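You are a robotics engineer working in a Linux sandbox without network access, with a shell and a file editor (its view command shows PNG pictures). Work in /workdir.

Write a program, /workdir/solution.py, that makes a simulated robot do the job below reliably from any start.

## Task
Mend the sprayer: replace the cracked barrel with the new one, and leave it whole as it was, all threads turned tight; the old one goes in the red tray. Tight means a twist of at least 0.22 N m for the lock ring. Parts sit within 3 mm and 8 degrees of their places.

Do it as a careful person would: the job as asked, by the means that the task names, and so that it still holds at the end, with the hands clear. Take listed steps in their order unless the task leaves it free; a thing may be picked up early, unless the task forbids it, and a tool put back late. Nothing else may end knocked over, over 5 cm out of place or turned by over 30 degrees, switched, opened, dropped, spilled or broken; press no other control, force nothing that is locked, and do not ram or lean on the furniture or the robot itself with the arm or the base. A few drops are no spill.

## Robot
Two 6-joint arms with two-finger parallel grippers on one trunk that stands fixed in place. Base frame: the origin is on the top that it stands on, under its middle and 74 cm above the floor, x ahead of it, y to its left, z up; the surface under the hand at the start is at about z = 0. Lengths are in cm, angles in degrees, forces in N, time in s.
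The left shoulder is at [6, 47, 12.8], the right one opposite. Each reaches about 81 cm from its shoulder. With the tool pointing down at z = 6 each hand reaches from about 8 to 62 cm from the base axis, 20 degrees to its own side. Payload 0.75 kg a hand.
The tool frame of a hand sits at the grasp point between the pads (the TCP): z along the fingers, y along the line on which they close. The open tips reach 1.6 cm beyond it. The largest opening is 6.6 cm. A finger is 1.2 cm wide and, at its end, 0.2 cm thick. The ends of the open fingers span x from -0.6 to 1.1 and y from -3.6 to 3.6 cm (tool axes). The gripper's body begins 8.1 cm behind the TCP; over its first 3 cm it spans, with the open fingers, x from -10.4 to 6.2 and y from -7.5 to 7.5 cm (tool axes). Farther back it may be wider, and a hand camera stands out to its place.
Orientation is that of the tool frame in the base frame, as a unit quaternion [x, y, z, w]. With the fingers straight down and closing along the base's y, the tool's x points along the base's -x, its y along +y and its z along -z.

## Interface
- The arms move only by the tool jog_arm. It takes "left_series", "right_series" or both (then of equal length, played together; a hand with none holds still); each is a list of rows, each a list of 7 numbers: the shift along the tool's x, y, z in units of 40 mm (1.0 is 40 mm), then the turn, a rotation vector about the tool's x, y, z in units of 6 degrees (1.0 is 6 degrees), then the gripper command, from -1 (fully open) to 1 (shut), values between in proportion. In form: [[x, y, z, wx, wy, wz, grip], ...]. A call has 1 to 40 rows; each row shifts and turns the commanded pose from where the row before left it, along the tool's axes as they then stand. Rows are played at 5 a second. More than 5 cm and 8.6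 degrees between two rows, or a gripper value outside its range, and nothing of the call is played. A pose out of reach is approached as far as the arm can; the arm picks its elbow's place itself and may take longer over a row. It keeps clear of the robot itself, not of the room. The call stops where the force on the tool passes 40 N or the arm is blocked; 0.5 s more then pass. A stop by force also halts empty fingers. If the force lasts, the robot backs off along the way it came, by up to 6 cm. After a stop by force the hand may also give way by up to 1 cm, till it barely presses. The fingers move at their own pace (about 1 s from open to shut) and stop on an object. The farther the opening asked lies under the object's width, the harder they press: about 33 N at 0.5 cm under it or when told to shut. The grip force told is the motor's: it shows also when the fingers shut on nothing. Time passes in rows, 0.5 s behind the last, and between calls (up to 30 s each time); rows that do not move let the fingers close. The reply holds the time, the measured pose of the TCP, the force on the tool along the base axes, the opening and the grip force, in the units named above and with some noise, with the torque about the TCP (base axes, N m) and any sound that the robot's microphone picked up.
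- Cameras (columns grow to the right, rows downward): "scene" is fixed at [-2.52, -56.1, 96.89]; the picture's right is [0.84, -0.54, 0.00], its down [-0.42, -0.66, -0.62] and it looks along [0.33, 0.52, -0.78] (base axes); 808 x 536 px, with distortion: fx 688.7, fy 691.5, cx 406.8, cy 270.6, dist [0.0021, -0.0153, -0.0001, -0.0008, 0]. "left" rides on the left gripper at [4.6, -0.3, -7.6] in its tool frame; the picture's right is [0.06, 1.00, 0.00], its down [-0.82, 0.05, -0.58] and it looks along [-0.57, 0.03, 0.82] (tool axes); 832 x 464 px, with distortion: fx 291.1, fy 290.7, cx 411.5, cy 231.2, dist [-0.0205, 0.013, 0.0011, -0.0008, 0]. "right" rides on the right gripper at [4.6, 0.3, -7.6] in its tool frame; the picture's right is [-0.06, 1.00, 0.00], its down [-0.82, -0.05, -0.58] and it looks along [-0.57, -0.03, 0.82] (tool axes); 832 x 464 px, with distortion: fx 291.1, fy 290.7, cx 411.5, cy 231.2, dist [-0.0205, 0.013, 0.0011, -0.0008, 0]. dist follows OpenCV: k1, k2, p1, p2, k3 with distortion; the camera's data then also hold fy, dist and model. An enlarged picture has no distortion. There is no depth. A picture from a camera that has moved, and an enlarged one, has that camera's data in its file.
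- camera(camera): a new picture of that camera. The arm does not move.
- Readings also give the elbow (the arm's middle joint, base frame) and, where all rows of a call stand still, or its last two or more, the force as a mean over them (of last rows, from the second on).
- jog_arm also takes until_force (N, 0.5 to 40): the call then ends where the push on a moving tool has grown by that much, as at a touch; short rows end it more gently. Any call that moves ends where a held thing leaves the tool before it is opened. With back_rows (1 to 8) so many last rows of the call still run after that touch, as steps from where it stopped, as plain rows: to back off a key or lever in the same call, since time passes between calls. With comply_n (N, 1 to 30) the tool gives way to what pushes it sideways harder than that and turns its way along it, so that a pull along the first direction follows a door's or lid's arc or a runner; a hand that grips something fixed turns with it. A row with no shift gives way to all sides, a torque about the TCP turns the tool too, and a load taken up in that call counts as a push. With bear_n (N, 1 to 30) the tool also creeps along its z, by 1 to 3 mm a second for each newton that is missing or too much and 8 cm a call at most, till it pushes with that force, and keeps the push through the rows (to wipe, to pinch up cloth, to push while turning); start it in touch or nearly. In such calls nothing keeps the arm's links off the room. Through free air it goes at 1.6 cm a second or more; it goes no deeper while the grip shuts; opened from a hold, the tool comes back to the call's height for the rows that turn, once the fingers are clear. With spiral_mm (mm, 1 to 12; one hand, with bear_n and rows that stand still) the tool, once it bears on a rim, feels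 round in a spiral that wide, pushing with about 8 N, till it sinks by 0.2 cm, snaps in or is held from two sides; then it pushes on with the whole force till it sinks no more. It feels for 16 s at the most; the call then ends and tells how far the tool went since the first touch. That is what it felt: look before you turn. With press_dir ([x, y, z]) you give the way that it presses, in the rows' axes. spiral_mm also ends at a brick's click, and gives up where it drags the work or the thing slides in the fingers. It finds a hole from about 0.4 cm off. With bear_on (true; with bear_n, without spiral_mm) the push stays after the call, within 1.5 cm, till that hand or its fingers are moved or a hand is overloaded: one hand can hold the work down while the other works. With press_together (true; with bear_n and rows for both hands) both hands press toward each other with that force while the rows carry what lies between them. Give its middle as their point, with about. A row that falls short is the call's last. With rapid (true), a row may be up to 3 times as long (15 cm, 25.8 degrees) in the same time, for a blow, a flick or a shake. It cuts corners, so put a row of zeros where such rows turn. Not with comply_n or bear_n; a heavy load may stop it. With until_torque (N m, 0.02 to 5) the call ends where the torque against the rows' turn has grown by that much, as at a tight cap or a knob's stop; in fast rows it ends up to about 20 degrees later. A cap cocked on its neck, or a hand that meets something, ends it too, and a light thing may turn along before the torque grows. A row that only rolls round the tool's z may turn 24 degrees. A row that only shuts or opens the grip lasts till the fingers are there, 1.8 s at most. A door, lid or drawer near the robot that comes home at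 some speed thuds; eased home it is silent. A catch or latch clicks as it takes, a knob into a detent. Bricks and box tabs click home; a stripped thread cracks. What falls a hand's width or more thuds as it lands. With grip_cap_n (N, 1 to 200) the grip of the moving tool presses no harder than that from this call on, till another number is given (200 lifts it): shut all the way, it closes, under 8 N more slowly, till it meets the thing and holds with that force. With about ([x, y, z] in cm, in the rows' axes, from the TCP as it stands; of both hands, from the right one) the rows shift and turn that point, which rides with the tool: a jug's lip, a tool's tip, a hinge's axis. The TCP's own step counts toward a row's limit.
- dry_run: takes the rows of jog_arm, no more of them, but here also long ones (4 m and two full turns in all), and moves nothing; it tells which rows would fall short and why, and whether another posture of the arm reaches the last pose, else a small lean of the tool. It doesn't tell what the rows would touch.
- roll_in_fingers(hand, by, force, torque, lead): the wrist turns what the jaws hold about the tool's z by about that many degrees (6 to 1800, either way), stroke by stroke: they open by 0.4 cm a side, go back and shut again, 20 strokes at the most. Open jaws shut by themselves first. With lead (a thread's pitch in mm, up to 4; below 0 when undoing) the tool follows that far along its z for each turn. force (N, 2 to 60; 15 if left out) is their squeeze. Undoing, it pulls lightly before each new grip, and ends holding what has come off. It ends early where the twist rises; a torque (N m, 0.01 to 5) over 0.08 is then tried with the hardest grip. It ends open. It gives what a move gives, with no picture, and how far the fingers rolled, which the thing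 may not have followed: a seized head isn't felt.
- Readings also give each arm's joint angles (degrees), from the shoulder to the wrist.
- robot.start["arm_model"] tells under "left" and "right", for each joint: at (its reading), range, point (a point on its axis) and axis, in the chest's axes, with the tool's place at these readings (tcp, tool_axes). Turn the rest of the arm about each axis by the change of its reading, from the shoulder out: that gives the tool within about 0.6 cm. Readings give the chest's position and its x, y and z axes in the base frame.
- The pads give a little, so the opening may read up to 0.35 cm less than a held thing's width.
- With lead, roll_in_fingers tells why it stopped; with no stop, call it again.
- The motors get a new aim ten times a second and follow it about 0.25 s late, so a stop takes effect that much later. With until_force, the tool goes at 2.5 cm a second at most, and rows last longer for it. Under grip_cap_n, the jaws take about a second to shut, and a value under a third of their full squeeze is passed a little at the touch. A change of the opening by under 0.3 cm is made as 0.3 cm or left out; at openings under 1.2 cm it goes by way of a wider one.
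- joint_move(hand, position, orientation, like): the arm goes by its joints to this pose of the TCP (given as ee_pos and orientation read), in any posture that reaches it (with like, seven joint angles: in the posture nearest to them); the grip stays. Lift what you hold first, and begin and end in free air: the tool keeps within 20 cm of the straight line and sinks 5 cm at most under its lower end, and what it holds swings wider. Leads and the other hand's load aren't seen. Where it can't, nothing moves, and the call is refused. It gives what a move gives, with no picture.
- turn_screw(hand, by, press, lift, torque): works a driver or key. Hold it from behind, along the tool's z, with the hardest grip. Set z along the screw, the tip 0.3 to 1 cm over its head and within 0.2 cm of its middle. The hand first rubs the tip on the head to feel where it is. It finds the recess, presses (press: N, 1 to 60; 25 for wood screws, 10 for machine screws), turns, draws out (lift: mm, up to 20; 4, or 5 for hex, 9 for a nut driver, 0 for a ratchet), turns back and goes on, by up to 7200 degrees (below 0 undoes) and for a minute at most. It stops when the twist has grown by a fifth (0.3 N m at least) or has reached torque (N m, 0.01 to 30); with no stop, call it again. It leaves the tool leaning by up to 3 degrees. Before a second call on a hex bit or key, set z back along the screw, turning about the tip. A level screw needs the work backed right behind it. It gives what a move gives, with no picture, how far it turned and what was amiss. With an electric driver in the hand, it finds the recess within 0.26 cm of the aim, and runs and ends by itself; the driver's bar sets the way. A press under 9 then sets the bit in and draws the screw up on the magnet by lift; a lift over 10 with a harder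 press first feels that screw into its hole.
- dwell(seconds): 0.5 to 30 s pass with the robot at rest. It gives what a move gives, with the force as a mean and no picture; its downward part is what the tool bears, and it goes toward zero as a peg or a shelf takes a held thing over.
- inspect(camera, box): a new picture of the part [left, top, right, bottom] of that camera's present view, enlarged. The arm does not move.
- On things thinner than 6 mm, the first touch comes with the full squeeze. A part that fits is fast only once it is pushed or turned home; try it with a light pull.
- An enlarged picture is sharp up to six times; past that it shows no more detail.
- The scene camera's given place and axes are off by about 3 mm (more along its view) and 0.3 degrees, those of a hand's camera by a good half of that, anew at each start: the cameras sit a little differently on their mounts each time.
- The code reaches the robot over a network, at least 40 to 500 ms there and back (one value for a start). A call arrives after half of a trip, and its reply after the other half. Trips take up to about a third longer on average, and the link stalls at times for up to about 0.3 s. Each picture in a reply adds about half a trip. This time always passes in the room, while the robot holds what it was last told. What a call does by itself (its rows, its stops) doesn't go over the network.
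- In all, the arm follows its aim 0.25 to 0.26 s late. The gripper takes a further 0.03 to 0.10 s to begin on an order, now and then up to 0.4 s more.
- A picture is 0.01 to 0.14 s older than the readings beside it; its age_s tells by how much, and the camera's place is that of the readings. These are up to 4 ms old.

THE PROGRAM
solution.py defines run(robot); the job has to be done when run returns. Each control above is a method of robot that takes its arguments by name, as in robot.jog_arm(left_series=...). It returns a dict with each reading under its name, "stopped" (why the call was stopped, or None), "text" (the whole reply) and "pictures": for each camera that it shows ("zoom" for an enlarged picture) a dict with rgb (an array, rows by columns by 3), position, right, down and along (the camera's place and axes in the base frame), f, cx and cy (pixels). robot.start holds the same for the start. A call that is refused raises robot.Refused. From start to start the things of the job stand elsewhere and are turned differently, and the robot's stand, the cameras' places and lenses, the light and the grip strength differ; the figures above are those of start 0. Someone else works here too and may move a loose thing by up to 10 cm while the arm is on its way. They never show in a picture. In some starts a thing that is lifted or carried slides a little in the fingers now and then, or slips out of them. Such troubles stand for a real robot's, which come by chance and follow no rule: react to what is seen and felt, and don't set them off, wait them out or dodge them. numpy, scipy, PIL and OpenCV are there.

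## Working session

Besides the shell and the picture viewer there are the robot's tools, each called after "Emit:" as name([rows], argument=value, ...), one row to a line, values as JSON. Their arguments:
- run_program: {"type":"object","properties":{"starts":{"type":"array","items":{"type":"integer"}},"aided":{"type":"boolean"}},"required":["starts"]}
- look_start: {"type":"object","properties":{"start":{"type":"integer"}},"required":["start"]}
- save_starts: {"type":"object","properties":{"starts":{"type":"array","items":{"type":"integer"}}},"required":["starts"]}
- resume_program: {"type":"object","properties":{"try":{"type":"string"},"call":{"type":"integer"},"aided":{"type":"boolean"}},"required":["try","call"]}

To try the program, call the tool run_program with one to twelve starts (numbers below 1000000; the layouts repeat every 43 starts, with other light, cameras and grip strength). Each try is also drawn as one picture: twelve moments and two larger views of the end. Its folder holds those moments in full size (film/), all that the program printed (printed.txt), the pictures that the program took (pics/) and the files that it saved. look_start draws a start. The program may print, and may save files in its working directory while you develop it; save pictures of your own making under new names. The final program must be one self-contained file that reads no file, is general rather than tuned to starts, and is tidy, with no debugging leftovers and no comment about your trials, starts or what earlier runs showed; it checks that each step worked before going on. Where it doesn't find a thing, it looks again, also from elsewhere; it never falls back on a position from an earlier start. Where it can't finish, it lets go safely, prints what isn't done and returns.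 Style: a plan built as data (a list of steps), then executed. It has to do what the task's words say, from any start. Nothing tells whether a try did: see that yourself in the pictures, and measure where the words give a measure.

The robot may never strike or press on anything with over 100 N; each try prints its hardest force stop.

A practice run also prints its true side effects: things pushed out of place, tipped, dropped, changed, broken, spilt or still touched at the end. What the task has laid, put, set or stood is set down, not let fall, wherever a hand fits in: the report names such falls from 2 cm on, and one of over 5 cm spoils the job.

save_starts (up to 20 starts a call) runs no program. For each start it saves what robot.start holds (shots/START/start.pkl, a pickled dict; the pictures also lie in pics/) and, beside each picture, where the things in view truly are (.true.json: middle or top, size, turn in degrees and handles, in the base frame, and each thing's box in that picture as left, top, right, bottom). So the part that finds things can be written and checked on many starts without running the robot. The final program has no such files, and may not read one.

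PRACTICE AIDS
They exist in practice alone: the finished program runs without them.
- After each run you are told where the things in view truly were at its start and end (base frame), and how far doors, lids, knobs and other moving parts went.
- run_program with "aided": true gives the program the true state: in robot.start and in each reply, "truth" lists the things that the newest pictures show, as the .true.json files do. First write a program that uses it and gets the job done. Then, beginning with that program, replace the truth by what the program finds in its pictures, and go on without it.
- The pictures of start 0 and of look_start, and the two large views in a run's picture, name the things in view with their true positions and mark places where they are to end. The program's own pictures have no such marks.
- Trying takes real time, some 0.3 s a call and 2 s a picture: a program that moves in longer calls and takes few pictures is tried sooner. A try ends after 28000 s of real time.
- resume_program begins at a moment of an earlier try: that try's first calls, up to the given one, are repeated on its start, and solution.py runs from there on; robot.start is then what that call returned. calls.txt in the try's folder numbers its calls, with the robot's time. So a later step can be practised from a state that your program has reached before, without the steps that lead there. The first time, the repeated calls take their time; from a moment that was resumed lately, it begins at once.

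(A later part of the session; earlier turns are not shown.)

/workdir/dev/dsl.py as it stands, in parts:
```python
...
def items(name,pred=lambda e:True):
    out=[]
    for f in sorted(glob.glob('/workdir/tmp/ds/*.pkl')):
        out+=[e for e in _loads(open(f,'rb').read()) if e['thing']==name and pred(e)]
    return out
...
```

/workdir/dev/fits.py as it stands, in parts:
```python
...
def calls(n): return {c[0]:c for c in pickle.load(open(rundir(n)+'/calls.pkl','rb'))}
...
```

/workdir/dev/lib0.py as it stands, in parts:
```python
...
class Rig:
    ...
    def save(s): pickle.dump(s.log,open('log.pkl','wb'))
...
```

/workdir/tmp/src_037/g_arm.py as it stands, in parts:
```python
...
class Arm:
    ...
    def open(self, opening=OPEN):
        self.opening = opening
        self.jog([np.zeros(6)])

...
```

```bash
cd /workdir; cat src/i_handling.py src/f_bench.py; cat src/c_parts.py
```

```text
# ---------------------------------------------------------------- picking up and setting down

HANDY = 2.5  # the most awkwardness of a spot where a part is left to wait
HANDLE_OPENING = 5.0


def comings(tool):
    """The poses that the hand passes as it comes to a part on the table and leaves."""
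    return [tool.backed(7), tool, tool.raised(6)]


def opening_for(part):
    return min(OPEN, part.width + 3.0)


def can_stand(hold):
    return hold.axis[2] < -0.1


def best_way(ways):
    return max(ways, key=lambda way: way[0], default=(-np.inf, None))


class Handling(Rig):
    """Carrying the round parts, with the fingers always closing along the part's own y."""

    work_place = None

    def grasps(self, arm, part, leans):
        """The best way to take a part from the table at each lean: (rating, the part's pose, grasp)."""
        ways = []
        askew = [(90, roll) for roll in (25, -25, 155, -155) if 90 in leans]
        for lean, roll in [*itertools.product(leans, (0, 180)), *askew]:
            grasp = part.grasp(lean, roll)
            angles = [angle for angle in range(-180, 180, 15) if lean or not roll]
            places = [self.bench.places[part].turned(angle) for angle in angles]
            able = [k for k, place in enumerate(places) if abs(place.R[2, 1]) < 0.1 and (place @ grasp).axis[2] < -0.2]
            tools = [places[k] @ grasp for k in able]
            ratings = self.rate(arm, [comings(tool) for tool in tools], [part], opening_for(part))
            ratings += [0.6 * (angles[k] == 0) - lean / 100 - bool(roll % 180) for k in able]
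            ratings -= [2 * sum(tool.is_near(miss, 3, 28) for miss in arm.misses) for tool in tools]
            if able and np.isfinite(ratings.max()):
                ways.append((ratings.max(), places[able[ratings.argmax()]], grasp))
        return sorted(ways, key=lambda way: -way[0])

    def awkwardness(self, part, spots):
        """How ill some spots on the table suit a part that is to wait for the left hand."""
        reach = self.left.reach_to(spots)
        work, sprayer = (np.linalg.norm((spots - pose.p)[:, :2], axis=1) for pose in (self.work_place, self.sprayer))
        crowd = np.minimum(self.bench.distances(spots + 9 * UP, [part]), self.bench.distances(spots, [part]) + 3)
        return (0.03 * work + 0.25 * (reach - 46).clip(0) + 0.25 * (25 - reach).clip(0)
                + 0.25 * (18 - np.minimum(work, sprayer)).clip(0) + 0.25 * (11 - crowd).clip(0)
                + 0.08 * (10 - spots[:, 0]).clip(0))

    def ways_down(self, arm, part, hold, places, costs, into=None):
        """The best of some poses to set a part down in: (rating, pose)."""
        tools = [place @ hold.inverse() for place in places]
        ratings = self.rate(arm, [comings(tool) for tool in tools], [part, into], opening_for(part)) - costs
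        return ratings.max(), places[ratings.argmax()]

    def parking(self, arm, part, hold, haste=0.0):
        """Where on the bare table an arm can best leave a part: (rating, pose). It is left upright if the
        fingers came from its top end, else lying so that they can. `haste` is the cost of a centimetre's way."""
        spots = GRID[::2, ::2].reshape(-1, 3)
        bare = self.bench.bare_within[cells(spots)]
        able = (bare > part.radius + 1) & (self.bench.distances(spots, [part]) > part.radius + 3)
        able &= arm.reach_to(spots) < 57 + 20 * length(hold.axis[:2])
        spots = spots[able]
        awkwardness = self.awkwardness(part, spots)
        costs = awkwardness + (awkwardness > 0.9 * HANDY) + 0.3 * (part.radius + 4 - bare[able]).clip(0)
        costs += haste * np.linalg.norm((spots - arm.pose.p)[:, :2], axis=1)
        tilt = 0 if can_stand(hold) else 90
        order = np.argsort(costs)[:400]
        for some in (order[first:first + 20] for first in range(0, len(order), 20)):
            places = [part.resting(*spot[:2], tilt, yaw) for spot in spots[some] for yaw in range(0, 360, 30)]
            drawbacks = costs[some].repeat(12)
            if tilt:
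                next_takes = [comings(place @ part.grasp(55)) for place in places]
                drawbacks += ROOMY - self.rate(arm, next_takes, [part], opening_for(part))
            way = self.ways_down(arm, part, hold, places, drawbacks)
            if np.isfinite(way[0]):
                return way
        return -np.inf, None

    def close_on(self, arm, part, grasp):
        arm.shut(part.squeeze)
        if arm.read("grip_width") > part.width + 0.3 and grasp.axis[2] < -0.8:
            arm.open(opening_for(part))
            arm.settle(arm.pose.raised(0.35), 0.15)
            arm.shut(part.squeeze)
        if not arm.grips(part.width):
            raise Trouble(f"the fingers didn't close on the {part.name}")
        arm.hold = part.hold_after(grasp)

    def pick_up(self, arm, part, place, grasp):
        self.bench.places[part] = place
        arm.opening = opening_for(part)
        arm.misses.append(place @ grasp)
        self.travel(arm, (place @ grasp).backed(7))
        for radius, back in ((3.0, 3.2), (0.8, 0.0)):
            if not self.watch(arm, part, radius):
                self.bench.lose(part)
            seen = self.bench.places.get(part)
            if not seen or length(seen.p - place.p) > 4 or angle_between(seen.axis, place.axis) > 25:
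                raise Trouble(f"the {part.name} isn't where it was")
            place = self.bench.places[part] = Pose(seen.p, swing(place.axis, seen.axis) @ place.R)
            goal = (place @ grasp).backed(back)
            arm.move(goal.backed(1.0))
            arm.settle(goal, 0.2 + 0.1 * back)
        self.close_on(arm, part, grasp)
        self.bench.places.pop(part)
        arm.misses.pop()
        arm.load = part
        arm.move(arm.pose.raised(4))

    def way_to_take(self, part, destination):
        """The arm, the part's pose and the grasp that best suit `destination`, which rates an arm
        and its hold as `parking` does; None if there are none. Grasps that can stand the part up come first."""
        for leans in ([lean for lean in part.holds if lean < 90], [lean for lean in part.holds if lean >= 90]):
            rating, way = best_way([
                (rating + destination(arm, part, part.hold_after(grasp))[0] - 5 * bool(arm.load), (arm, place, grasp))
                for arm in self.arms for rating, place, grasp in self.grasps(arm, part, leans)[:5]])
            if np.isfinite(rating):
                return way
        return None

    def check_hold(self, arm, view, free=True):
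        """See how the load now sits in the fingers: it may have slid between them or, if it hangs free, swung."""
        if not arm.holds_part:
            raise Trouble(f"the {arm.load.name} has slipped")
        fits, step = [], 4 + 25 / arm.load.height
        for drop, swung in itertools.product((0, 0.9), (0, step, -step, 2 * step, -2 * step) if free else (0,)):
            guess = (arm.pose @ Pose(PAD, turn([0, swung, 0])) @ Pose(-PAD) @ arm.hold).raised(-drop)
            fits.append(fit_outline(view, arm.load.shape, guess, arm.pose(PAD), (0.3, 0.35, 4 if free else 1, 0.1), 0.8,
                                    self.bench.placed()))
            if fits[0].quality > 0.85:
                break
        fit = max(fits, key=lambda fit: fit.support - 0.6 * angle_between(fit.pose.axis, arm.load_pose.axis))
        if fit:
            arm.hold = arm.pose.inverse() @ fit.pose

    def set_down(self, arm, place):
        """Lower the load, from over its place, till it rests there, and leave it."""
        part = arm.load
        arm.settle((place @ arm.hold.inverse()).raised(1.3), 0.4)
        arm.creep(-UP, 3.0, 3.0)
        if not arm.holds_part or abs(arm.load_pose.p[2] - place.p[2]) > 1.2:
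            raise Trouble(f"the {part.name} didn't come to rest")
        self.bench.places[part] = as_it_rests(part, arm.load_pose)
        arm.load = None
        arm.open(opening_for(part))
        arm.move(arm.pose.backed(6))
        if not self.sight(arm, part, 1.5):
            self.bench.lose(part)

    def park(self, arm, haste=0.0):
        place = self.parking(arm, arm.load, arm.hold, haste)[1]
        if place is None:
            raise Trouble(f"there is no room to set the {arm.load.name} down")
        self.travel(arm, (place @ arm.hold.inverse()).raised(4))
        self.check_hold(arm, self.view(arm))
        self.set_down(arm, place)


# ---------------------------------------------------------------- what is known of the table

CORNER = vec(-10, -75, 0)
GRID = CORNER + np.stack(np.meshgrid(np.arange(86), np.arange(151), [0], indexing="ij"), axis=-1)[:, :, 0]
GRID_X, GRID_Y = GRID[..., 0], GRID[..., 1]
TABLE_TOP = (GRID_X > -7) & (GRID_X < 61) & (GRID_Y > -68)
UNSEEN, BARE, CLUTTER, WHITE = range(4)
GROUND_HEIGHTS = vec(2.5, 0.0, 4.4, 9.0)
LEAFLET_SLOPE, LEAFLET_HEIGHT, HEADROOM, SHELF_HEIGHT = 1.8, 27.5, 42, 51


def cells(points):
    """Indices of the grid cells under some points."""
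    at = np.rint(np.asarray(points)[..., :2] - CORNER[:2]).astype(int)
    return at[..., 0].clip(0, GRID.shape[0] - 1), at[..., 1].clip(0, GRID.shape[1] - 1)


def covers(placed, view, points):
    """Which points are, in a view, in line with one of some placed shapes."""
    depths = cast(placed, view.pose.p, unit(points - view.pose.p).reshape(-1, 3))[0]
    return np.isfinite(depths).reshape(points.shape[:-1])


def shows_paint(tones, shown, name):
    """Which cells have about the tones of a paint, counted from those of the table round them."""
    plain = (shown & (np.linalg.norm(tones, axis=2) < 0.13)).astype(np.float32)
    tones = tones - cv2.blur(tones * plain[..., None], (17, 17)) / (cv2.blur(plain, (17, 17))[..., None] + 0.02)
    paint = vec(*PAINTS[name])
    return ((np.linalg.norm((tones - paint) * (0.7, 1, 1), axis=2) < 0.1 + 0.35 * length(paint))
            & (tones @ paint > 0.3 * paint @ paint))


def best(fits, count=1):
    return sorted(fits, key=lambda fit: -fit.merit)[:count]


class Bench:
    """The places of the things of the job, the heights of the parts `fitted` in the sprayer, where `lost`
    parts last were, and a map of whatever else is on the table. Behind `back` (an x for each y
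    of the grid), past the things and most of the bare table, leaflets may lean and shelves may hang."""

    def __init__(self):
        self.places, self.lost = {}, {}
        self.fitted = {part: part.seat for part in ASSEMBLED}
        self.charts = {"scene": np.zeros(GRID_X.shape, int), "hand": np.zeros(GRID_X.shape, int)}
        self.back = np.full(GRID.shape[1], 35.0)
        self.redraw()

    def shape(self, thing):
        if thing is not SPRAYER:
            return thing.shape
        return SPRAYER.shape + [solid.raised(height) for part, height in self.fitted.items() for solid in part.shape]

    def placed(self, *but):
        return [(self.shape(thing), pose) for thing, pose in self.places.items() if thing not in but]

    def note(self, thing, pose):
        """A large thing shows how deep the table is; a part may stand in a gap between leaflets."""
        self.places[thing] = pose
        self.lost.pop(thing, None)
        x, y, _ = pose(thing.middle)
        far = (x + thing.radius + 2.5) * (np.abs(GRID_Y[0] - y) < (9 if isinstance(thing, Part) else np.inf))
        if (far > self.back + 0.5).any():
            self.back = np.maximum(self.back, far)
            self.redraw()

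    def lose(self, part):
        if part in self.places:
            self.lost.setdefault(part, self.places.pop(part))

    def last_pose(self, thing):
        return self.lost.get(thing) or self.places.get(thing)

    def weigh(self, view, thing, fit):
        """Take from a fit's merit what speaks against it: a part that floats or is sunk in the table,
        and any thing that is far from where it last was, or is turned over."""
        middle, before, doubt = fit.pose(thing.middle), self.last_pose(thing), 0.0
        if isinstance(thing, Part):
            distance = length(middle - view.pose.p)
            doubt += ((middle[2] - thing.level(fit.pose.tilt) + 0.005 * distance) / (0.3 + 0.09 * distance)) ** 2
        if before:
            doubt += min(0.009 * length((middle - before(thing.middle))[:2]), 0.2)
            doubt += 0.05 * (angle_between(fit.pose.axis, before.axis) > 45)
        fit.merit *= np.exp(-doubt)
        return fit

    def open_ground(self, view):
        """The cells that a view shows from high enough, with no known thing before them."""
        covered = ndimage.binary_dilation(covers(self.placed() + [(TRUNK, Pose())], view, GRID), np.ones((3, 3)), 2)
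        return view.shows(GRID) & (unit(GRID - view.pose.p)[..., 2] < -0.45) & ~covered

    def table_tone(self, view):
        """The tones of the bare table in a view, or None if too little of it shows."""
        middle = self.open_ground(view) & TABLE_TOP & (GRID_X < self.back) & (GRID_Y > -30)
        return np.median(view.sample(view.project(GRID))[middle], axis=0) if middle.sum() > 80 else None

    def chart(self, view, source):
        table = self.table_tone(view)
        if table is None:
            return
        bright, red, blue = np.moveaxis(cv2.medianBlur(view.sample(view.project(GRID)) - table, 3), -1, 0)
        tint = np.hypot(red, blue)
        white = (tint < 0.25) & (bright > 0.02) & (bright + 2 * red > 0.11)
        bare = (tint < 0.06) & (bright > -0.3) & ~white
        solid = ndimage.binary_opening(~bare, np.ones((2, 2)))
        seen = self.open_ground(view)
        self.charts[source][seen] = np.where(solid, np.where(white, WHITE, CLUTTER), BARE)[seen]
        self.redraw()

    def redraw(self):
        self.ground = np.where(self.charts["scene"] != UNSEEN, self.charts["scene"], self.charts["hand"])
        wide_bare = ndimage.binary_opening(self.ground == BARE, np.ones((5, 5))) & TABLE_TOP
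        depths = (wide_bare * GRID_X).max(axis=0)[np.abs(GRID_Y[0] - 10) < 30]
        self.back = np.maximum(self.back, np.percentile(depths, 25) - 4)
        self.ground[(self.ground == WHITE) & (GRID_X > self.back)] = CLUTTER
        leaflets = (LEAFLET_SLOPE * (GRID_X - self.back)).clip(0, LEAFLET_HEIGHT)
        heights = np.maximum(GROUND_HEIGHTS[self.ground], leaflets)
        heights[~TABLE_TOP & (GRID_X > 0)] = HEADROOM
        self.room = ndimage.distance_transform_edt(np.arange(HEADROOM) + 0.5 > heights[..., None]) - 0.5
        usable = TABLE_TOP & (GRID_X <= self.back)
        self.bare_within = ndimage.distance_transform_edt(usable & (self.ground == BARE))
        self.free_within = ndimage.distance_transform_edt(usable & (self.ground <= BARE))

    def distances(self, points, but=()):
        """How far each point is from the known things and the robot's trunk."""
        flat = points.reshape(-1, 3)
        each = [distance_to(shape, pose, flat) for shape, pose in self.placed(*but) + [(TRUNK, Pose())]]
        return np.min(each, axis=0).reshape(points.shape[:-1])

    def room_at(self, points):
        """How far each point is from the table, from a shelf and from what is only charted."""
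        indices = np.moveaxis(points - CORNER - 0.5 * UP, -1, 0)
        charted = ndimage.map_coordinates(self.room, indices, order=1, mode="nearest")
        shelf_edge = vec(min(self.back.min() + 2, 50), SHELF_HEIGHT)
        shelf = np.linalg.norm((shelf_edge - points[..., ::2]).clip(0), axis=-1)
        return np.min([charted, shelf, points[..., 2]], axis=0)

    def hunt(self, view, thing, within):
        """Search a view for a thing, so far from the camera: where its colour shows, in every way that it can rest."""
        shape, others, table = self.shape(thing), self.placed(thing), self.table_tone(view)
        if table is None:
            return NO_FIT

        def trial(pose):
            edges = Edges(view, shape, pose, others, step=0.6)
            if len(edges) < 10:
                return Fit(pose)
            quality = edges.best_shift(view, 4.0 * view.scale(pose(thing.middle)))[1]
            return self.weigh(view, thing, Fit(pose, quality, edges.share))

        fits = [NO_FIT]
        for height in {thing.ways_to_rest(0, 0)[k](thing.middle)[2] for k in (0, -1)}:
            points = GRID + height * UP
            shown = view.shows(points) & ~covers([(TRUNK, Pose())], view, points)
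            alike = shown & shows_paint(view.sample(view.project(points)) - table, shown, thing.paint)
            marked = alike & TABLE_TOP & (GRID_X < 54) & (np.linalg.norm(GRID - view.pose.p, axis=2) < within)
            mass = cv2.GaussianBlur(marked.astype(float), (0, 0), 2.0) - 1e-5 * np.hypot(GRID_X - 30.1, GRID_Y - 0.3)
            peaks = (mass == ndimage.maximum_filter(mass, 5)) & (mass > 0.07)
            choices = [[pose for pose in thing.ways_to_rest(*spot[:2]) if abs(pose(thing.middle)[2] - height) < 0.1]
                       for spot in GRID[peaks][np.argsort(-mass[peaks])[:30]]]
            choices.sort(key=lambda poses: -max(trial(pose).merit for pose in poses[::5]))
            for start in best([trial(pose) for poses in choices[:6] for pose in poses], 6):
                fit = fit_outline(view, shape, start.pose, start.pose(thing.middle), (4, 0.4, 1.5, 15), 4.0, others)
                covered = shown & covers([(shape, fit.pose)], view, points)
                if (alike & covered).sum() > 0.12 * covered.sum():
                    fits.append(self.weigh(view, thing, fit))
        return best(fits)[0]

PAINTS = {  # tones (see View), counted from the table's
    "table": (0.0, 0.0, 0.0),
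    "cream": (0.08, 0.05, -0.08),
    "frosted": (0.04, -0.02, -0.05),
    "white": (0.17, -0.02, 0.0),
    "black": (-0.47, 0.04, -0.02),
    "orange": (-0.06, 0.72, -0.38),
    "yellow": (0.0, 0.1, -1.0),
    "brass": (-0.16, 0.27, -0.8),
    "blue": (-0.25, -0.26, 0.4),
    "brown": (-0.33, 0.26, -0.36),
    "maroon": (-0.4, 0.3, 0.0),
    "red": (-0.18, 0.9, 0.0),
    "hollow": (0.0, 0.0, 0.0),  # a bore may show any tone
}
PAD = vec(0.15, 0, 0.8)  # where the fingers take a part, in the tool's axes
PAINT_NAMES = list(PAINTS)
PAINT_TONES = np.array(list(PAINTS.values()))
HOLLOW = PAINT_NAMES.index("hollow")


class Thing:
    """Something on the table. Its shape stands on the origin of its own frame."""

    convincing = 0.8  # the merit of a fit that needs no second try

    def __init__(self, name, shape, paint, height, radius, yaws=(0,)):
        self.name, self.shape, self.paint, self.yaws = name, shape, paint, yaws
        self.height, self.radius, self.middle = height, radius, height / 2 * UP

    def ways_to_rest(self, x, y):
        return [standing(x, y, yaw) for yaw in self.yaws]

    def guesses(self, pose):
        """The poses to start from for a thing that was last seen in this one."""
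        return [pose.turned(angle) for angle in (0, 8, -8, 18, -18)]

    def second_guesses(self, pose, eye):
        return []


class Part(Thing):
    """A round part of the pump. `seat` is the height of its foot in the sprayer, `mouth` that of the rim
    it goes past, and `gate` that at which the fit gets close, if it is lower. In its seat it is seen to lean
    by less than `askew`. `holds` gives, for each lean of the fingers from its axis, the height at which
    they take it. `width` is the opening read when it is held."""

    convincing = 0.86

    def __init__(self, name, shape, paint, height, seat, mouth, holds, width, squeeze, gate=None, askew=6.0):
        super().__init__(name, shape, paint, height, max(solid.ra for solid in shape))
        self.seat, self.mouth, self.holds, self.width, self.squeeze = seat, mouth, holds, width, squeeze
        self.gate, self.askew = gate or mouth, askew
        ends = min(0.7 * self.radius, height / 2)
        self.balls = np.array([(0, 0, z, self.radius) for z in np.linspace(ends, height - ends, 4)])

    def grasp(self, lean=0, roll=0):
        """The tool's pose in the part's frame."""
        R = pointing(0, 90 - lean, roll)
        return Pose(self.holds[lean] * UP - R @ PAD, R)

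    def hold_after(self, grasp):
        """Its pose in the tool's axes once the fingers have shut, which turns it square to them."""
        R = swing(grasp.R[:, 1], grasp.R[:, 1] * (1, 1, 0)) @ grasp.R
        return Pose(grasp(PAD) - R @ PAD, R).inverse()

    def level(self, tilt):
        """The height of its middle as it stands or lies on the table."""
        return (self.radius + self.width / 2) / 2 if 45 < abs(tilt) < 135 else self.height / 2

    def resting(self, x, y, tilt=0.0, yaw=0.0):
        """On the table with its middle over (x, y): upright, lying (tilt 90) or upside down."""
        R = spin(yaw) @ turn([0, tilt, 0])
        return Pose(vec(x, y, self.level(tilt)) - R @ self.middle, R)

    def ways_to_rest(self, x, y):
        lying = [self.resting(x, y, 90, yaw) for yaw in np.arange(0, 360, 22.5)]
        return [self.resting(x, y), self.resting(x, y, 180)] + lying

    def guesses(self, pose):
        return [pose]

    def second_guesses(self, pose, eye):
        """Poses on the table that look much like this one from `eye`, either way round: gloss can mislead a fit."""
        ray = pose(self.middle) - eye
        grounded = pose.shifted(ray * (self.level(pose.tilt) - pose(self.middle)[2]) / min(ray[2], -1))
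        ways = grounded, grounded @ Pose(2 * self.middle, turn([0, 180, 0]))
        return [way.shifted(spin(137 * k) @ (0.3 * np.sqrt(k), 0, 0)) for k in range(12) for way in ways]


def bore(height, radius):
    return lathe("hollow", (height - 0.02, radius), (height + 0.02, radius))


def barrel(name, paint):
    shape = (lathe("maroon", (0, 1.33), (0.3, 1.33))
             + lathe(paint, (0.3, 1.44), (8.55, 1.44), (8.55, 1.95), (8.85, 1.95), (8.85, 1.5), (10.6, 1.5))
             + bore(10.6, 1.1))
    holds = {0: 10.1, 15: 10.25, 25: 10.35, 45: 5.0, 55: 5.2, 65: 5.5, 75: 5.8, 90: 5.0, 125: 5.0}
    return Part(name, shape, paint, 10.6, seat=7.3, mouth=15.8, holds=holds, width=2.75, squeeze=200)


OLD_BARREL = barrel("cracked barrel", "brown")
NEW_BARREL = barrel("new barrel", "blue")
RING = Part("lock ring",
            lathe("black", (0, 2.72), (1.8, 2.72), (1.8, 2.05), (2.6, 2.05)) + bore(0, 2.17) + bore(2.6, 1.53),
            "black", 2.6, seat=14.6, mouth=17.9, holds={0: 1.25, 35: 1.2, 55: 1.2, 90: 1.0, 125: 1.0, 145: 1.0},
            width=5.25, squeeze=200)
PLUNGER = Part("plunger",
               lathe("orange", (0, 1.05), (0.65, 1.05)) + lathe("cream", (0.65, 0.47), (7.1, 0.47))
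               + lathe("orange", (7.1, 1.42), (8.65, 1.42), (9.0, 1.27)), "orange", 9.0,
               seat=10.9, mouth=17.9, holds={0: 8.2, 45: 8.0, 55: 8.0, 65: 8.0, 75: 8.0, 90: 8.0, 125: 7.9},
               width=2.68, squeeze=200)
CUP = Part("dosing cup",
           lathe("frosted", (0, 2.5), (4.1, 2.19)) + lathe("white", (4.1, 2.19), (4.11, 2.19)) + bore(0, 2.35),
           "white", 4.1, seat=16.5, mouth=19.9, holds={0: 1.9, 35: 2.0, 45: 2.0, 55: 2.0, 90: 2.0, 125: 2.0, 135: 2.0},
           width=4.65, squeeze=10, gate=17.2, askew=2.8)
ASSEMBLED = [OLD_BARREL, RING, PLUNGER, CUP]

# The sprayer's handle points along its x.
HANDLE_BAR = vec(8.85, 0.0, 9.3)
HANDLE = [
    Cone((2.6, 0, 13.55), (7.65, 0, 13.55), 0.8, 0.8, "black"),
    Cone((7.65, 0, 13.45), (8.75, 0, 12.25), 0.8, 0.8, "black"),
    Cone((8.85, 0, 6.0), (8.85, 0, 12.25), 0.8, 0.8, "black"),
]
BODY = (lathe("black", (0, 4.9), (0.65, 4.9))
        + lathe("cream", (0.65, 5.3), (9.4, 5.3), (10.6, 5.03), (11.6, 3.9), (12.5, 2.6))
        + lathe("black", (12.5, 2.83), (14.4, 2.83), (14.4, 2.1), (15.8, 2.1))
        + [Block((4.56, -0.7, 14.3), (7.86, 0.7, 14.76), "orange"),
           Cone((-2.6, 0, 13.55), (-7.6, 0, 13.55), 0.51, 0.51, "black"),
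           Cone((-7.6, 0, 13.55), (-8.9, 0, 13.55), 0.64, 0.64, "brass"),
           Cone((-8.9, 0, 13.55), (-9.75, 0, 13.55), 0.64, 0.23, "brass"),
           Cone((0, -2.7, 13.5), (0, -3.5, 13.5), 0.45, 0.45, "yellow"),
           Cone((0, -3.5, 13.5), (0, -3.9, 13.5), 0.72, 0.72, "yellow")])
SPRAYER = Thing("sprayer", BODY + HANDLE, "black", 24.0, 5.3, yaws=range(0, 360, 20))
TRAY = Thing("red tray",
             [Block((-5, -6, 0), (5, 6, 2.4), "red"), Block((-3.5, -7.5, 0), (3.5, 7.5, 2.4), "red")]
             + [Cone((x, y, 0), (x, y, 2.4), 1.5, 1.5, "red") for x in (-3.5, 3.5) for y in (-6, 6)],
             "red", 2.4, 5.0, yaws=range(0, 180, 15))
TRAY_FLOOR = 0.4
HANDLE_WIDTH = 1.4
FACET = 30  # the barrels have twelve sides, and a corner toward the handle
THREAD_PITCH, THREAD_TURN = 0.3, 720
```

```bash
cd /workdir/dev; python3 - <<'E'
import pickle,numpy as np
np.set_printoptions(precision=2,suppress=True,linewidth=200)
C=pickle.load(open('../runs/037_start178/calls.pkl','rb'))
for n,name,kw,r in C:
    if 296<=n<=312:
        k={a:(len(b) if isinstance(b,list) else b) for a,b in kw.items()}
        print(n,name,k)
        if isinstance(r,dict):
            print('   ',{a:r[a] for a in r if a in('time','right_ee_pos','right_orientation','right_contact_force','right_grip_width','left_ee_pos','stopped','right_joint angles')}, [l for l in r.get('text','').split('\n') if 'heard' in l])
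E
ls ../runs/037_start178 ../runs/037_start178/film; tail -30 ../runs/037_start178/trace.txt
```

```text
296 jog_arm {'left_series': 1}
    {'stopped': None, 'time': 508.7, 'left_ee_pos': [12.52, 5.82, 20.03], 'right_ee_pos': [13.4, -1.72, 9.63], 'right_orientation': [0.633, -0.468, -0.491, -0.374], 'right_contact_force': [0.7, -0.4, 0.1], 'right_grip_width': 1.36, 'right_joint angles': [64.3, 15.9, 0.0, 132.6, 127.0, 54.5, -155.4]} []
297 jog_arm {'left_series': 11, 'bear_n': 4.0, 'press_dir': 3}
    {'stopped': None, 'time': 511.4, 'left_ee_pos': [12.47, 5.8, 18.7], 'right_ee_pos': [13.4, -1.72, 9.63], 'right_orientation': [0.633, -0.468, -0.491, -0.374], 'right_contact_force': [-0.5, -0.1, -0.4], 'right_grip_width': 1.36, 'right_joint angles': [64.3, 15.9, 0.0, 132.6, 127.0, 54.5, -155.4]} []
298 jog_arm {'left_series': 7, 'bear_n': 4.0, 'press_dir': 3}
    {'stopped': None, 'time': 513.4, 'left_ee_pos': [12.47, 5.8, 18.7], 'right_ee_pos': [13.4, -1.72, 9.63], 'right_orientation': [0.633, -0.468, -0.491, -0.374], 'right_contact_force': [-0.5, -0.1, 0.1], 'right_grip_width': 1.36, 'right_joint angles': [64.3, 15.9, 0.0, 132.6, 127.0, 54.5, -155.4]} []
299 jog_arm {'left_series': 1}
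    {'stopped': None, 'time': 514.4, 'left_ee_pos': [12.5, 5.82, 18.69], 'right_ee_pos': [13.4, -1.72, 9.63], 'right_orientation': [0.633, -0.468, -0.491, -0.374], 'right_contact_force': [-0.8, -0.7, 0.5], 'right_grip_width': 1.36, 'right_joint angles': [64.3, 15.9, 0.0, 132.6, 127.0, 54.5, -155.4]} []
300 jog_arm {'left_series': 7}
    {'stopped': None, 'time': 516.4, 'left_ee_pos': [12.55, 5.75, 23.66], 'right_ee_pos': [13.4, -1.72, 9.63], 'right_orientation': [0.633, -0.468, -0.491, -0.374], 'right_contact_force': [-0.2, -0.4, 0.1], 'right_grip_width': 1.36, 'right_joint angles': [64.3, 15.9, 0.0, 132.6, 127.0, 54.5, -155.4]} []
301 camera {'camera': 'left'}
    {'stopped': None} []
302 jog_arm {'left_series': 15}
    {'stopped': None, 'time': 520.6, 'left_ee_pos': [29.89, 48.64, 32.43], 'right_ee_pos': [13.4, -1.72, 9.63], 'right_orientation': [0.633, -0.468, -0.491, -0.374], 'right_contact_force': [0.7, -0.7, 0.2], 'right_grip_width': 1.36, 'right_joint angles': [64.3, 15.9, 0.0, 132.6, 127.0, 54.5, -155.4]} []
303 camera {'camera': 'scene'}
    {'stopped': None} []
304 jog_arm {'right_series': 6}
    {'stopped': None, 'time': 523.2, 'left_ee_pos': [29.84, 48.76, 32.43], 'right_ee_pos': [16.09, -4.92, 9.61], 'right_orientation': [0.637, -0.462, -0.493, -0.371], 'right_contact_force': [4.0, 7.2, -8.0], 'right_grip_width': 1.36, 'right_joint angles': [56.2, 14.6, 0.0, 135.4, 118.7, 59.1, -154.2]} []
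305 jog_arm {'right_series': 6}
    {'stopped': None, 'time': 525.0, 'left_ee_pos': [29.82, 48.76, 32.42], 'right_ee_pos': [19.48, -7.66, 9.6], 'right_orientation': [0.632, -0.466, -0.491, -0.376], 'right_contact_force': [3.2, 5.3, -7.4], 'right_grip_width': 1.36, 'right_joint angles': [47.6, 14.4, 0.0, 136.0, 111.4, 63.0, -152.9]} []
306 jog_arm {'right_series': 6}
    {'stopped': None, 'time': 526.8, 'left_ee_pos': [29.8, 48.76, 32.41], 'right_ee_pos': [22.8, -10.6, 9.76], 'right_orientation': [0.633, -0.466, -0.493, -0.372], 'right_contact_force': [-6.8, -3.7, 1.4], 'right_grip_width': 1.36, 'right_joint angles': [38.6, 14.6, 0.0, 134.9, 102.1, 67.1, -149.9]} []
307 jog_arm {'right_series': 6}
    {'stopped': None, 'time': 528.6, 'left_ee_pos': [29.79, 48.76, 32.41], 'right_ee_pos': [25.65, -13.52, 9.73], 'right_orientation': [0.634, -0.463, -0.492, -0.377], 'right_contact_force': [-7.3, -2.5, 1.7], 'right_grip_width': 1.36, 'right_joint angles': [30.6, 15.5, 0.0, 133.6, 95.1, 71.1, -149.6]} ['heard: thud']
308 jog_arm {'right_series': 1}
    {'stopped': None, 'time': 529.8, 'left_ee_pos': [29.76, 48.75, 32.4], 'right_ee_pos': [25.79, -13.56, 9.86], 'right_orientation': [0.634, -0.461, -0.492, -0.379], 'right_contact_force': [-5.9, -3.1, 3.3], 'right_grip_width': 5.05, 'right_joint angles': [30.3, 15.5, 0.0, 133.3, 94.9, 71.4, -149.6]} []
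309 jog_arm {'right_series': 8}
    {'stopped': None, 'time': 532.0, 'left_ee_pos': [29.74, 48.75, 32.39], 'right_ee_pos': [27.57, -19.98, 11.33], 'right_orientation': [0.632, -0.46, -0.495, -0.379], 'right_contact_force': [2.2, 1.2, -6.0], 'right_grip_width': 5.05, 'right_joint angles': [17.1, 11.9, 0.0, 135.1, 83.4, 78.9, -147.7]} []
310 jog_arm {'right_series': 20}
    {'stopped': None, 'time': 536.7, 'left_ee_pos': [29.71, 48.76, 32.39], 'right_ee_pos': [18.03, -16.43, 26.82], 'right_orientation': [-0.563, 0.826, 0.008, -0.005], 'right_contact_force': [-0.4, -1.0, -6.2], 'right_grip_width': 5.05, 'right_joint angles': [67.9, -5.6, 0.0, 88.8, 1.1, 96.7, -0.6]} []
311 camera {'camera': 'right'}
    {'stopped': None} []
312 jog_arm {'right_series': 11}
    {'stopped': None, 'time': 540.7, 'left_ee_pos': [29.71, 48.75, 32.42], 'right_ee_pos': [29.44, -46.52, 33.28], 'right_orientation': [-0.016, 0.999, 0.03, 0.007], 'right_contact_force': [7.5, 0.0, 5.3], 'right_grip_width': 5.05, 'right_joint angles': [-1.8, -20.6, 0.0, 90.7, 3.7, 109.3, -2.5]} []
../runs/037_start178:
calls.pkl
calls.txt
film
film.png
fits.pkl
pics
points.pkl
printed.txt
solution.py
trace.txt

../runs/037_start178/film:
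00_0s.png
01_26s.png
02_45s.png
03_73s.png
04_96s.png
05_126s.png
06_166s.png
07_210s.png
08_267s.png
09_372s.png
10_461s.png
11_548s.png
301  516.4  === STEP 13 slide the sprayer back real 844 s
301  516.4  put_sprayer_back
302  520.6   travel L <[29. 47. 33.] y180 t180.0> off [ 0.27  0.19 -0.38] 1.3 q [  1. -20.  92.  -1. 109.   1.]
303  520.6   locate red tray m0.78 q0.92 s0.46 [28.78 15.22 -0.06] y75.8 t2.7 TRUE [28.5, 15.5, 1.2] y-103 t0
303  520.6   shift_sprayer <[23.07 -5.68  0.  ] y-88 t0.0>
303  520.6    slide <[23.07 -5.68  0.  ] y-88 t0.0>
307  528.6       NOTE jog_arm ['heard: thud']
307  528.6    let_go_of_sprayer
308  529.8     open R [5.00] None [ 25.09 -13.76   9.56] w5.05 F[-5.9 -3.1  3.3] tw-0.01 q6 -148.4
309  532.0   let_go_of_sprayer
309  532.0   find sprayer [R]
310  536.7    travel R <[ 18.48 -16.63  27.  ] y-112 t180.0> off [-0.   -0.14 -0.3 ] 1.0 q [68. -5. 89. -1. 97.  1.]
311  536.7    locate sprayer m0.74 q0.75 s1.00 [24.46 -5.21  7.9 ] y-87.5 t0.8 TRUE [24.5, -5.1, 7.9] y-87 t0
311  536.7    errors R [ 0.19  0.08  0.08 -2.07  0.38  1.28]
311  536.7  PRINT done: slide the sprayer back
311  536.7  === STEP 14 see that the cracked barrel is still in the tray real 874 s
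311  536.7  keep_in_tray cracked barrel
311  536.7    find red tray
312  540.7     travel R <[ 29. -47.  33.] y180 t180.0> off [ 0.31 -0.12  0.18] 1.5 q [ -2. -21.  91.   2. 110.  -1.]
313  543.3     travel L <[21.79 24.98 21.  ] y126 t180.0> off [-0.07 -0.07  0.23] 0.6 q [-55. -17. 111.   1.  86.  -1.]
314  543.3     locate red tray m0.89 q0.90 s0.82 [27.75 14.18  0.41] y77.8 t3.3 TRUE [28.5, 15.5, 1.2] y-103 t0
314  543.3    find cracked barrel
315  544.6     travel L <[20.97 24.43 21.  ] y124 t180.0> off [0.02 0.04 0.04] 0.5 q [-57. -16. 111.   0.  86.  -0.]
316  544.6     locate cracked barrel m0.91 q0.92 s0.82 [27.62 14.35  5.1 ] y-42.0 t0.6 TRUE [28.3, 15.6, 5.7] y-57 t0
316  544.6   in tray True [0.14 0.17 5.89]
316  544.6  PRINT done: see that the cracked barrel is still in the tray
316  544.6  === STEP 15 take the hands clear real 879 s
317  547.7  travel L <[29. 47. 33.] y180 t180.0> off [ 0.27  0.07 -0.83] 1.7 q [  0. -20.  92.  -0. 109.   1.]
317  547.7  PRINT done: take the hands clear
317  547.7  END real 881 s cpu 33 s
```

```bash
cd /workdir/dev; grep -n "^29[0-9]\|^30[0-3]" ../runs/037_start178/trace.txt | cut -c1-230; ls ../runs/037_start178/pics | tail -12; cat ../runs/037_start178/printed.txt | tail -30
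```

```text
362:290  498.2   insert dosing cup
363:291  504.2    travel L <[10.92  5.95 25.05] y107 t179.8> off [-0.13 -0.04  0.48] 2.0 q [-84.  11.  71.   2.  98. -11.]
364:292  504.2    locate sprayer m0.86 q0.98 s0.48 [10.88  6.09  7.83] y-87.6 t0.3 TRUE [12.3, 6.7, 7.9] y-88 t0
365:292  504.2    hold q0.91 s0.66 /1 foot [ 0.11 -0.08  2.55] axis [ -0.56  -0.62 -57.29] mid [10.69  5.97 25.02] TRUE [12.2, 6.6, 25.0] y-87 t2 h 23.03
366:293  505.9    settle L 1 calls off [ 0.13 -0.06 -0.2 ] 0.2
367:294  505.9    locate sprayer m0.81 q0.94 s0.46 [10.88  6.08  7.82] y-87.8 t0.2 TRUE [12.3, 6.7, 7.9] y-88 t0
368:294  505.9    hold q0.91 s0.65 /1 foot [ 0.1  -0.11  2.51] axis [ -0.69  -0.49 -57.29] mid [11.02  6.06 23.53] TRUE [12.5, 6.7, 23.6] y-87 t0 h 21.56
369:295  507.9    settle L 1 calls off [ 0.08 -0.    0.05] 0.2
370:295  507.9    eases_to 16.50 0.55
371:297  511.4     bear L [4.00 2.37] 1.33 [11.02  6.17 18.96] w4.59 F[ 1.4 -9.6  9.8] tw0.04 q6 -10.1
372:298  513.4     bear L [4.00 1.54] -0.00 [11.02  6.17 18.97] w4.59 F[-0.1 -7.2  7.2] tw0.04 q6 -10.1
373:299  514.4    open L [] None [11.05  6.2  18.95] w6.60 F[ 0.5 -3.1  2.2] tw-0.02 q6 -10.1
374:301  516.4   locate sprayer m0.91 q0.91 s0.91 [10.91  6.08  7.84] y-88.1 t0.2 TRUE [12.3, 6.7, 7.9] y-88 t0
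375:301  516.4   spot dosing cup 16.5 q0.94 h16.49 t1; q0.93 h16.51 t1; q0.93 h16.54 t1; q0.48 h18.44 t3; q0.49 h18.91 t3; TRUE [12.4, 6.8, 18.5] y-87 t0
376:301  516.4  PRINT done: put on the dosing cup
377:301  516.4  === STEP 13 slide the sprayer back real 844 s
378:301  516.4  put_sprayer_back
379:302  520.6   travel L <[29. 47. 33.] y180 t180.0> off [ 0.27  0.19 -0.38] 1.3 q [  1. -20.  92.  -1. 109.   1.]
380:303  520.6   locate red tray m0.78 q0.92 s0.46 [28.78 15.22 -0.06] y75.8 t2.7 TRUE [28.5, 15.5, 1.2] y-103 t0
381:303  520.6   shift_sprayer <[23.07 -5.68  0.  ] y-88 t0.0>
382:303  520.6    slide <[23.07 -5.68  0.  ] y-88 t0.0>
336_left.json
336_left.png
344_left.json
344_left.png
346_scene.json
346_scene.png
354_right.json
354_right.png
357_left.json
357_left.png
359_left.json
359_left.png
```

```bash
cd /workdir; python3 - <<'E'
from PIL import Image
a=Image.open('runs/037_start178/pics/346_scene.png');b=Image.open('runs/037_start178/pics/344_left.png');c=Image.open('runs/037_start178/pics/354_right.png');d=Image.open('runs/037_start178/film/11_548s.png')
print(a.size,b.size,c.size,d.size)
W=Image.new('RGB',(1664,1010),'white')
W.paste(a,(0,0));W.paste(d.resize((808,536)),(832,0));W.paste(b,(0,540));W.paste(c,(832,540))
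W.save('tmp/v178.png')
E
```

```text
(808, 536) (832, 464) (832, 464) (640, 400)
```

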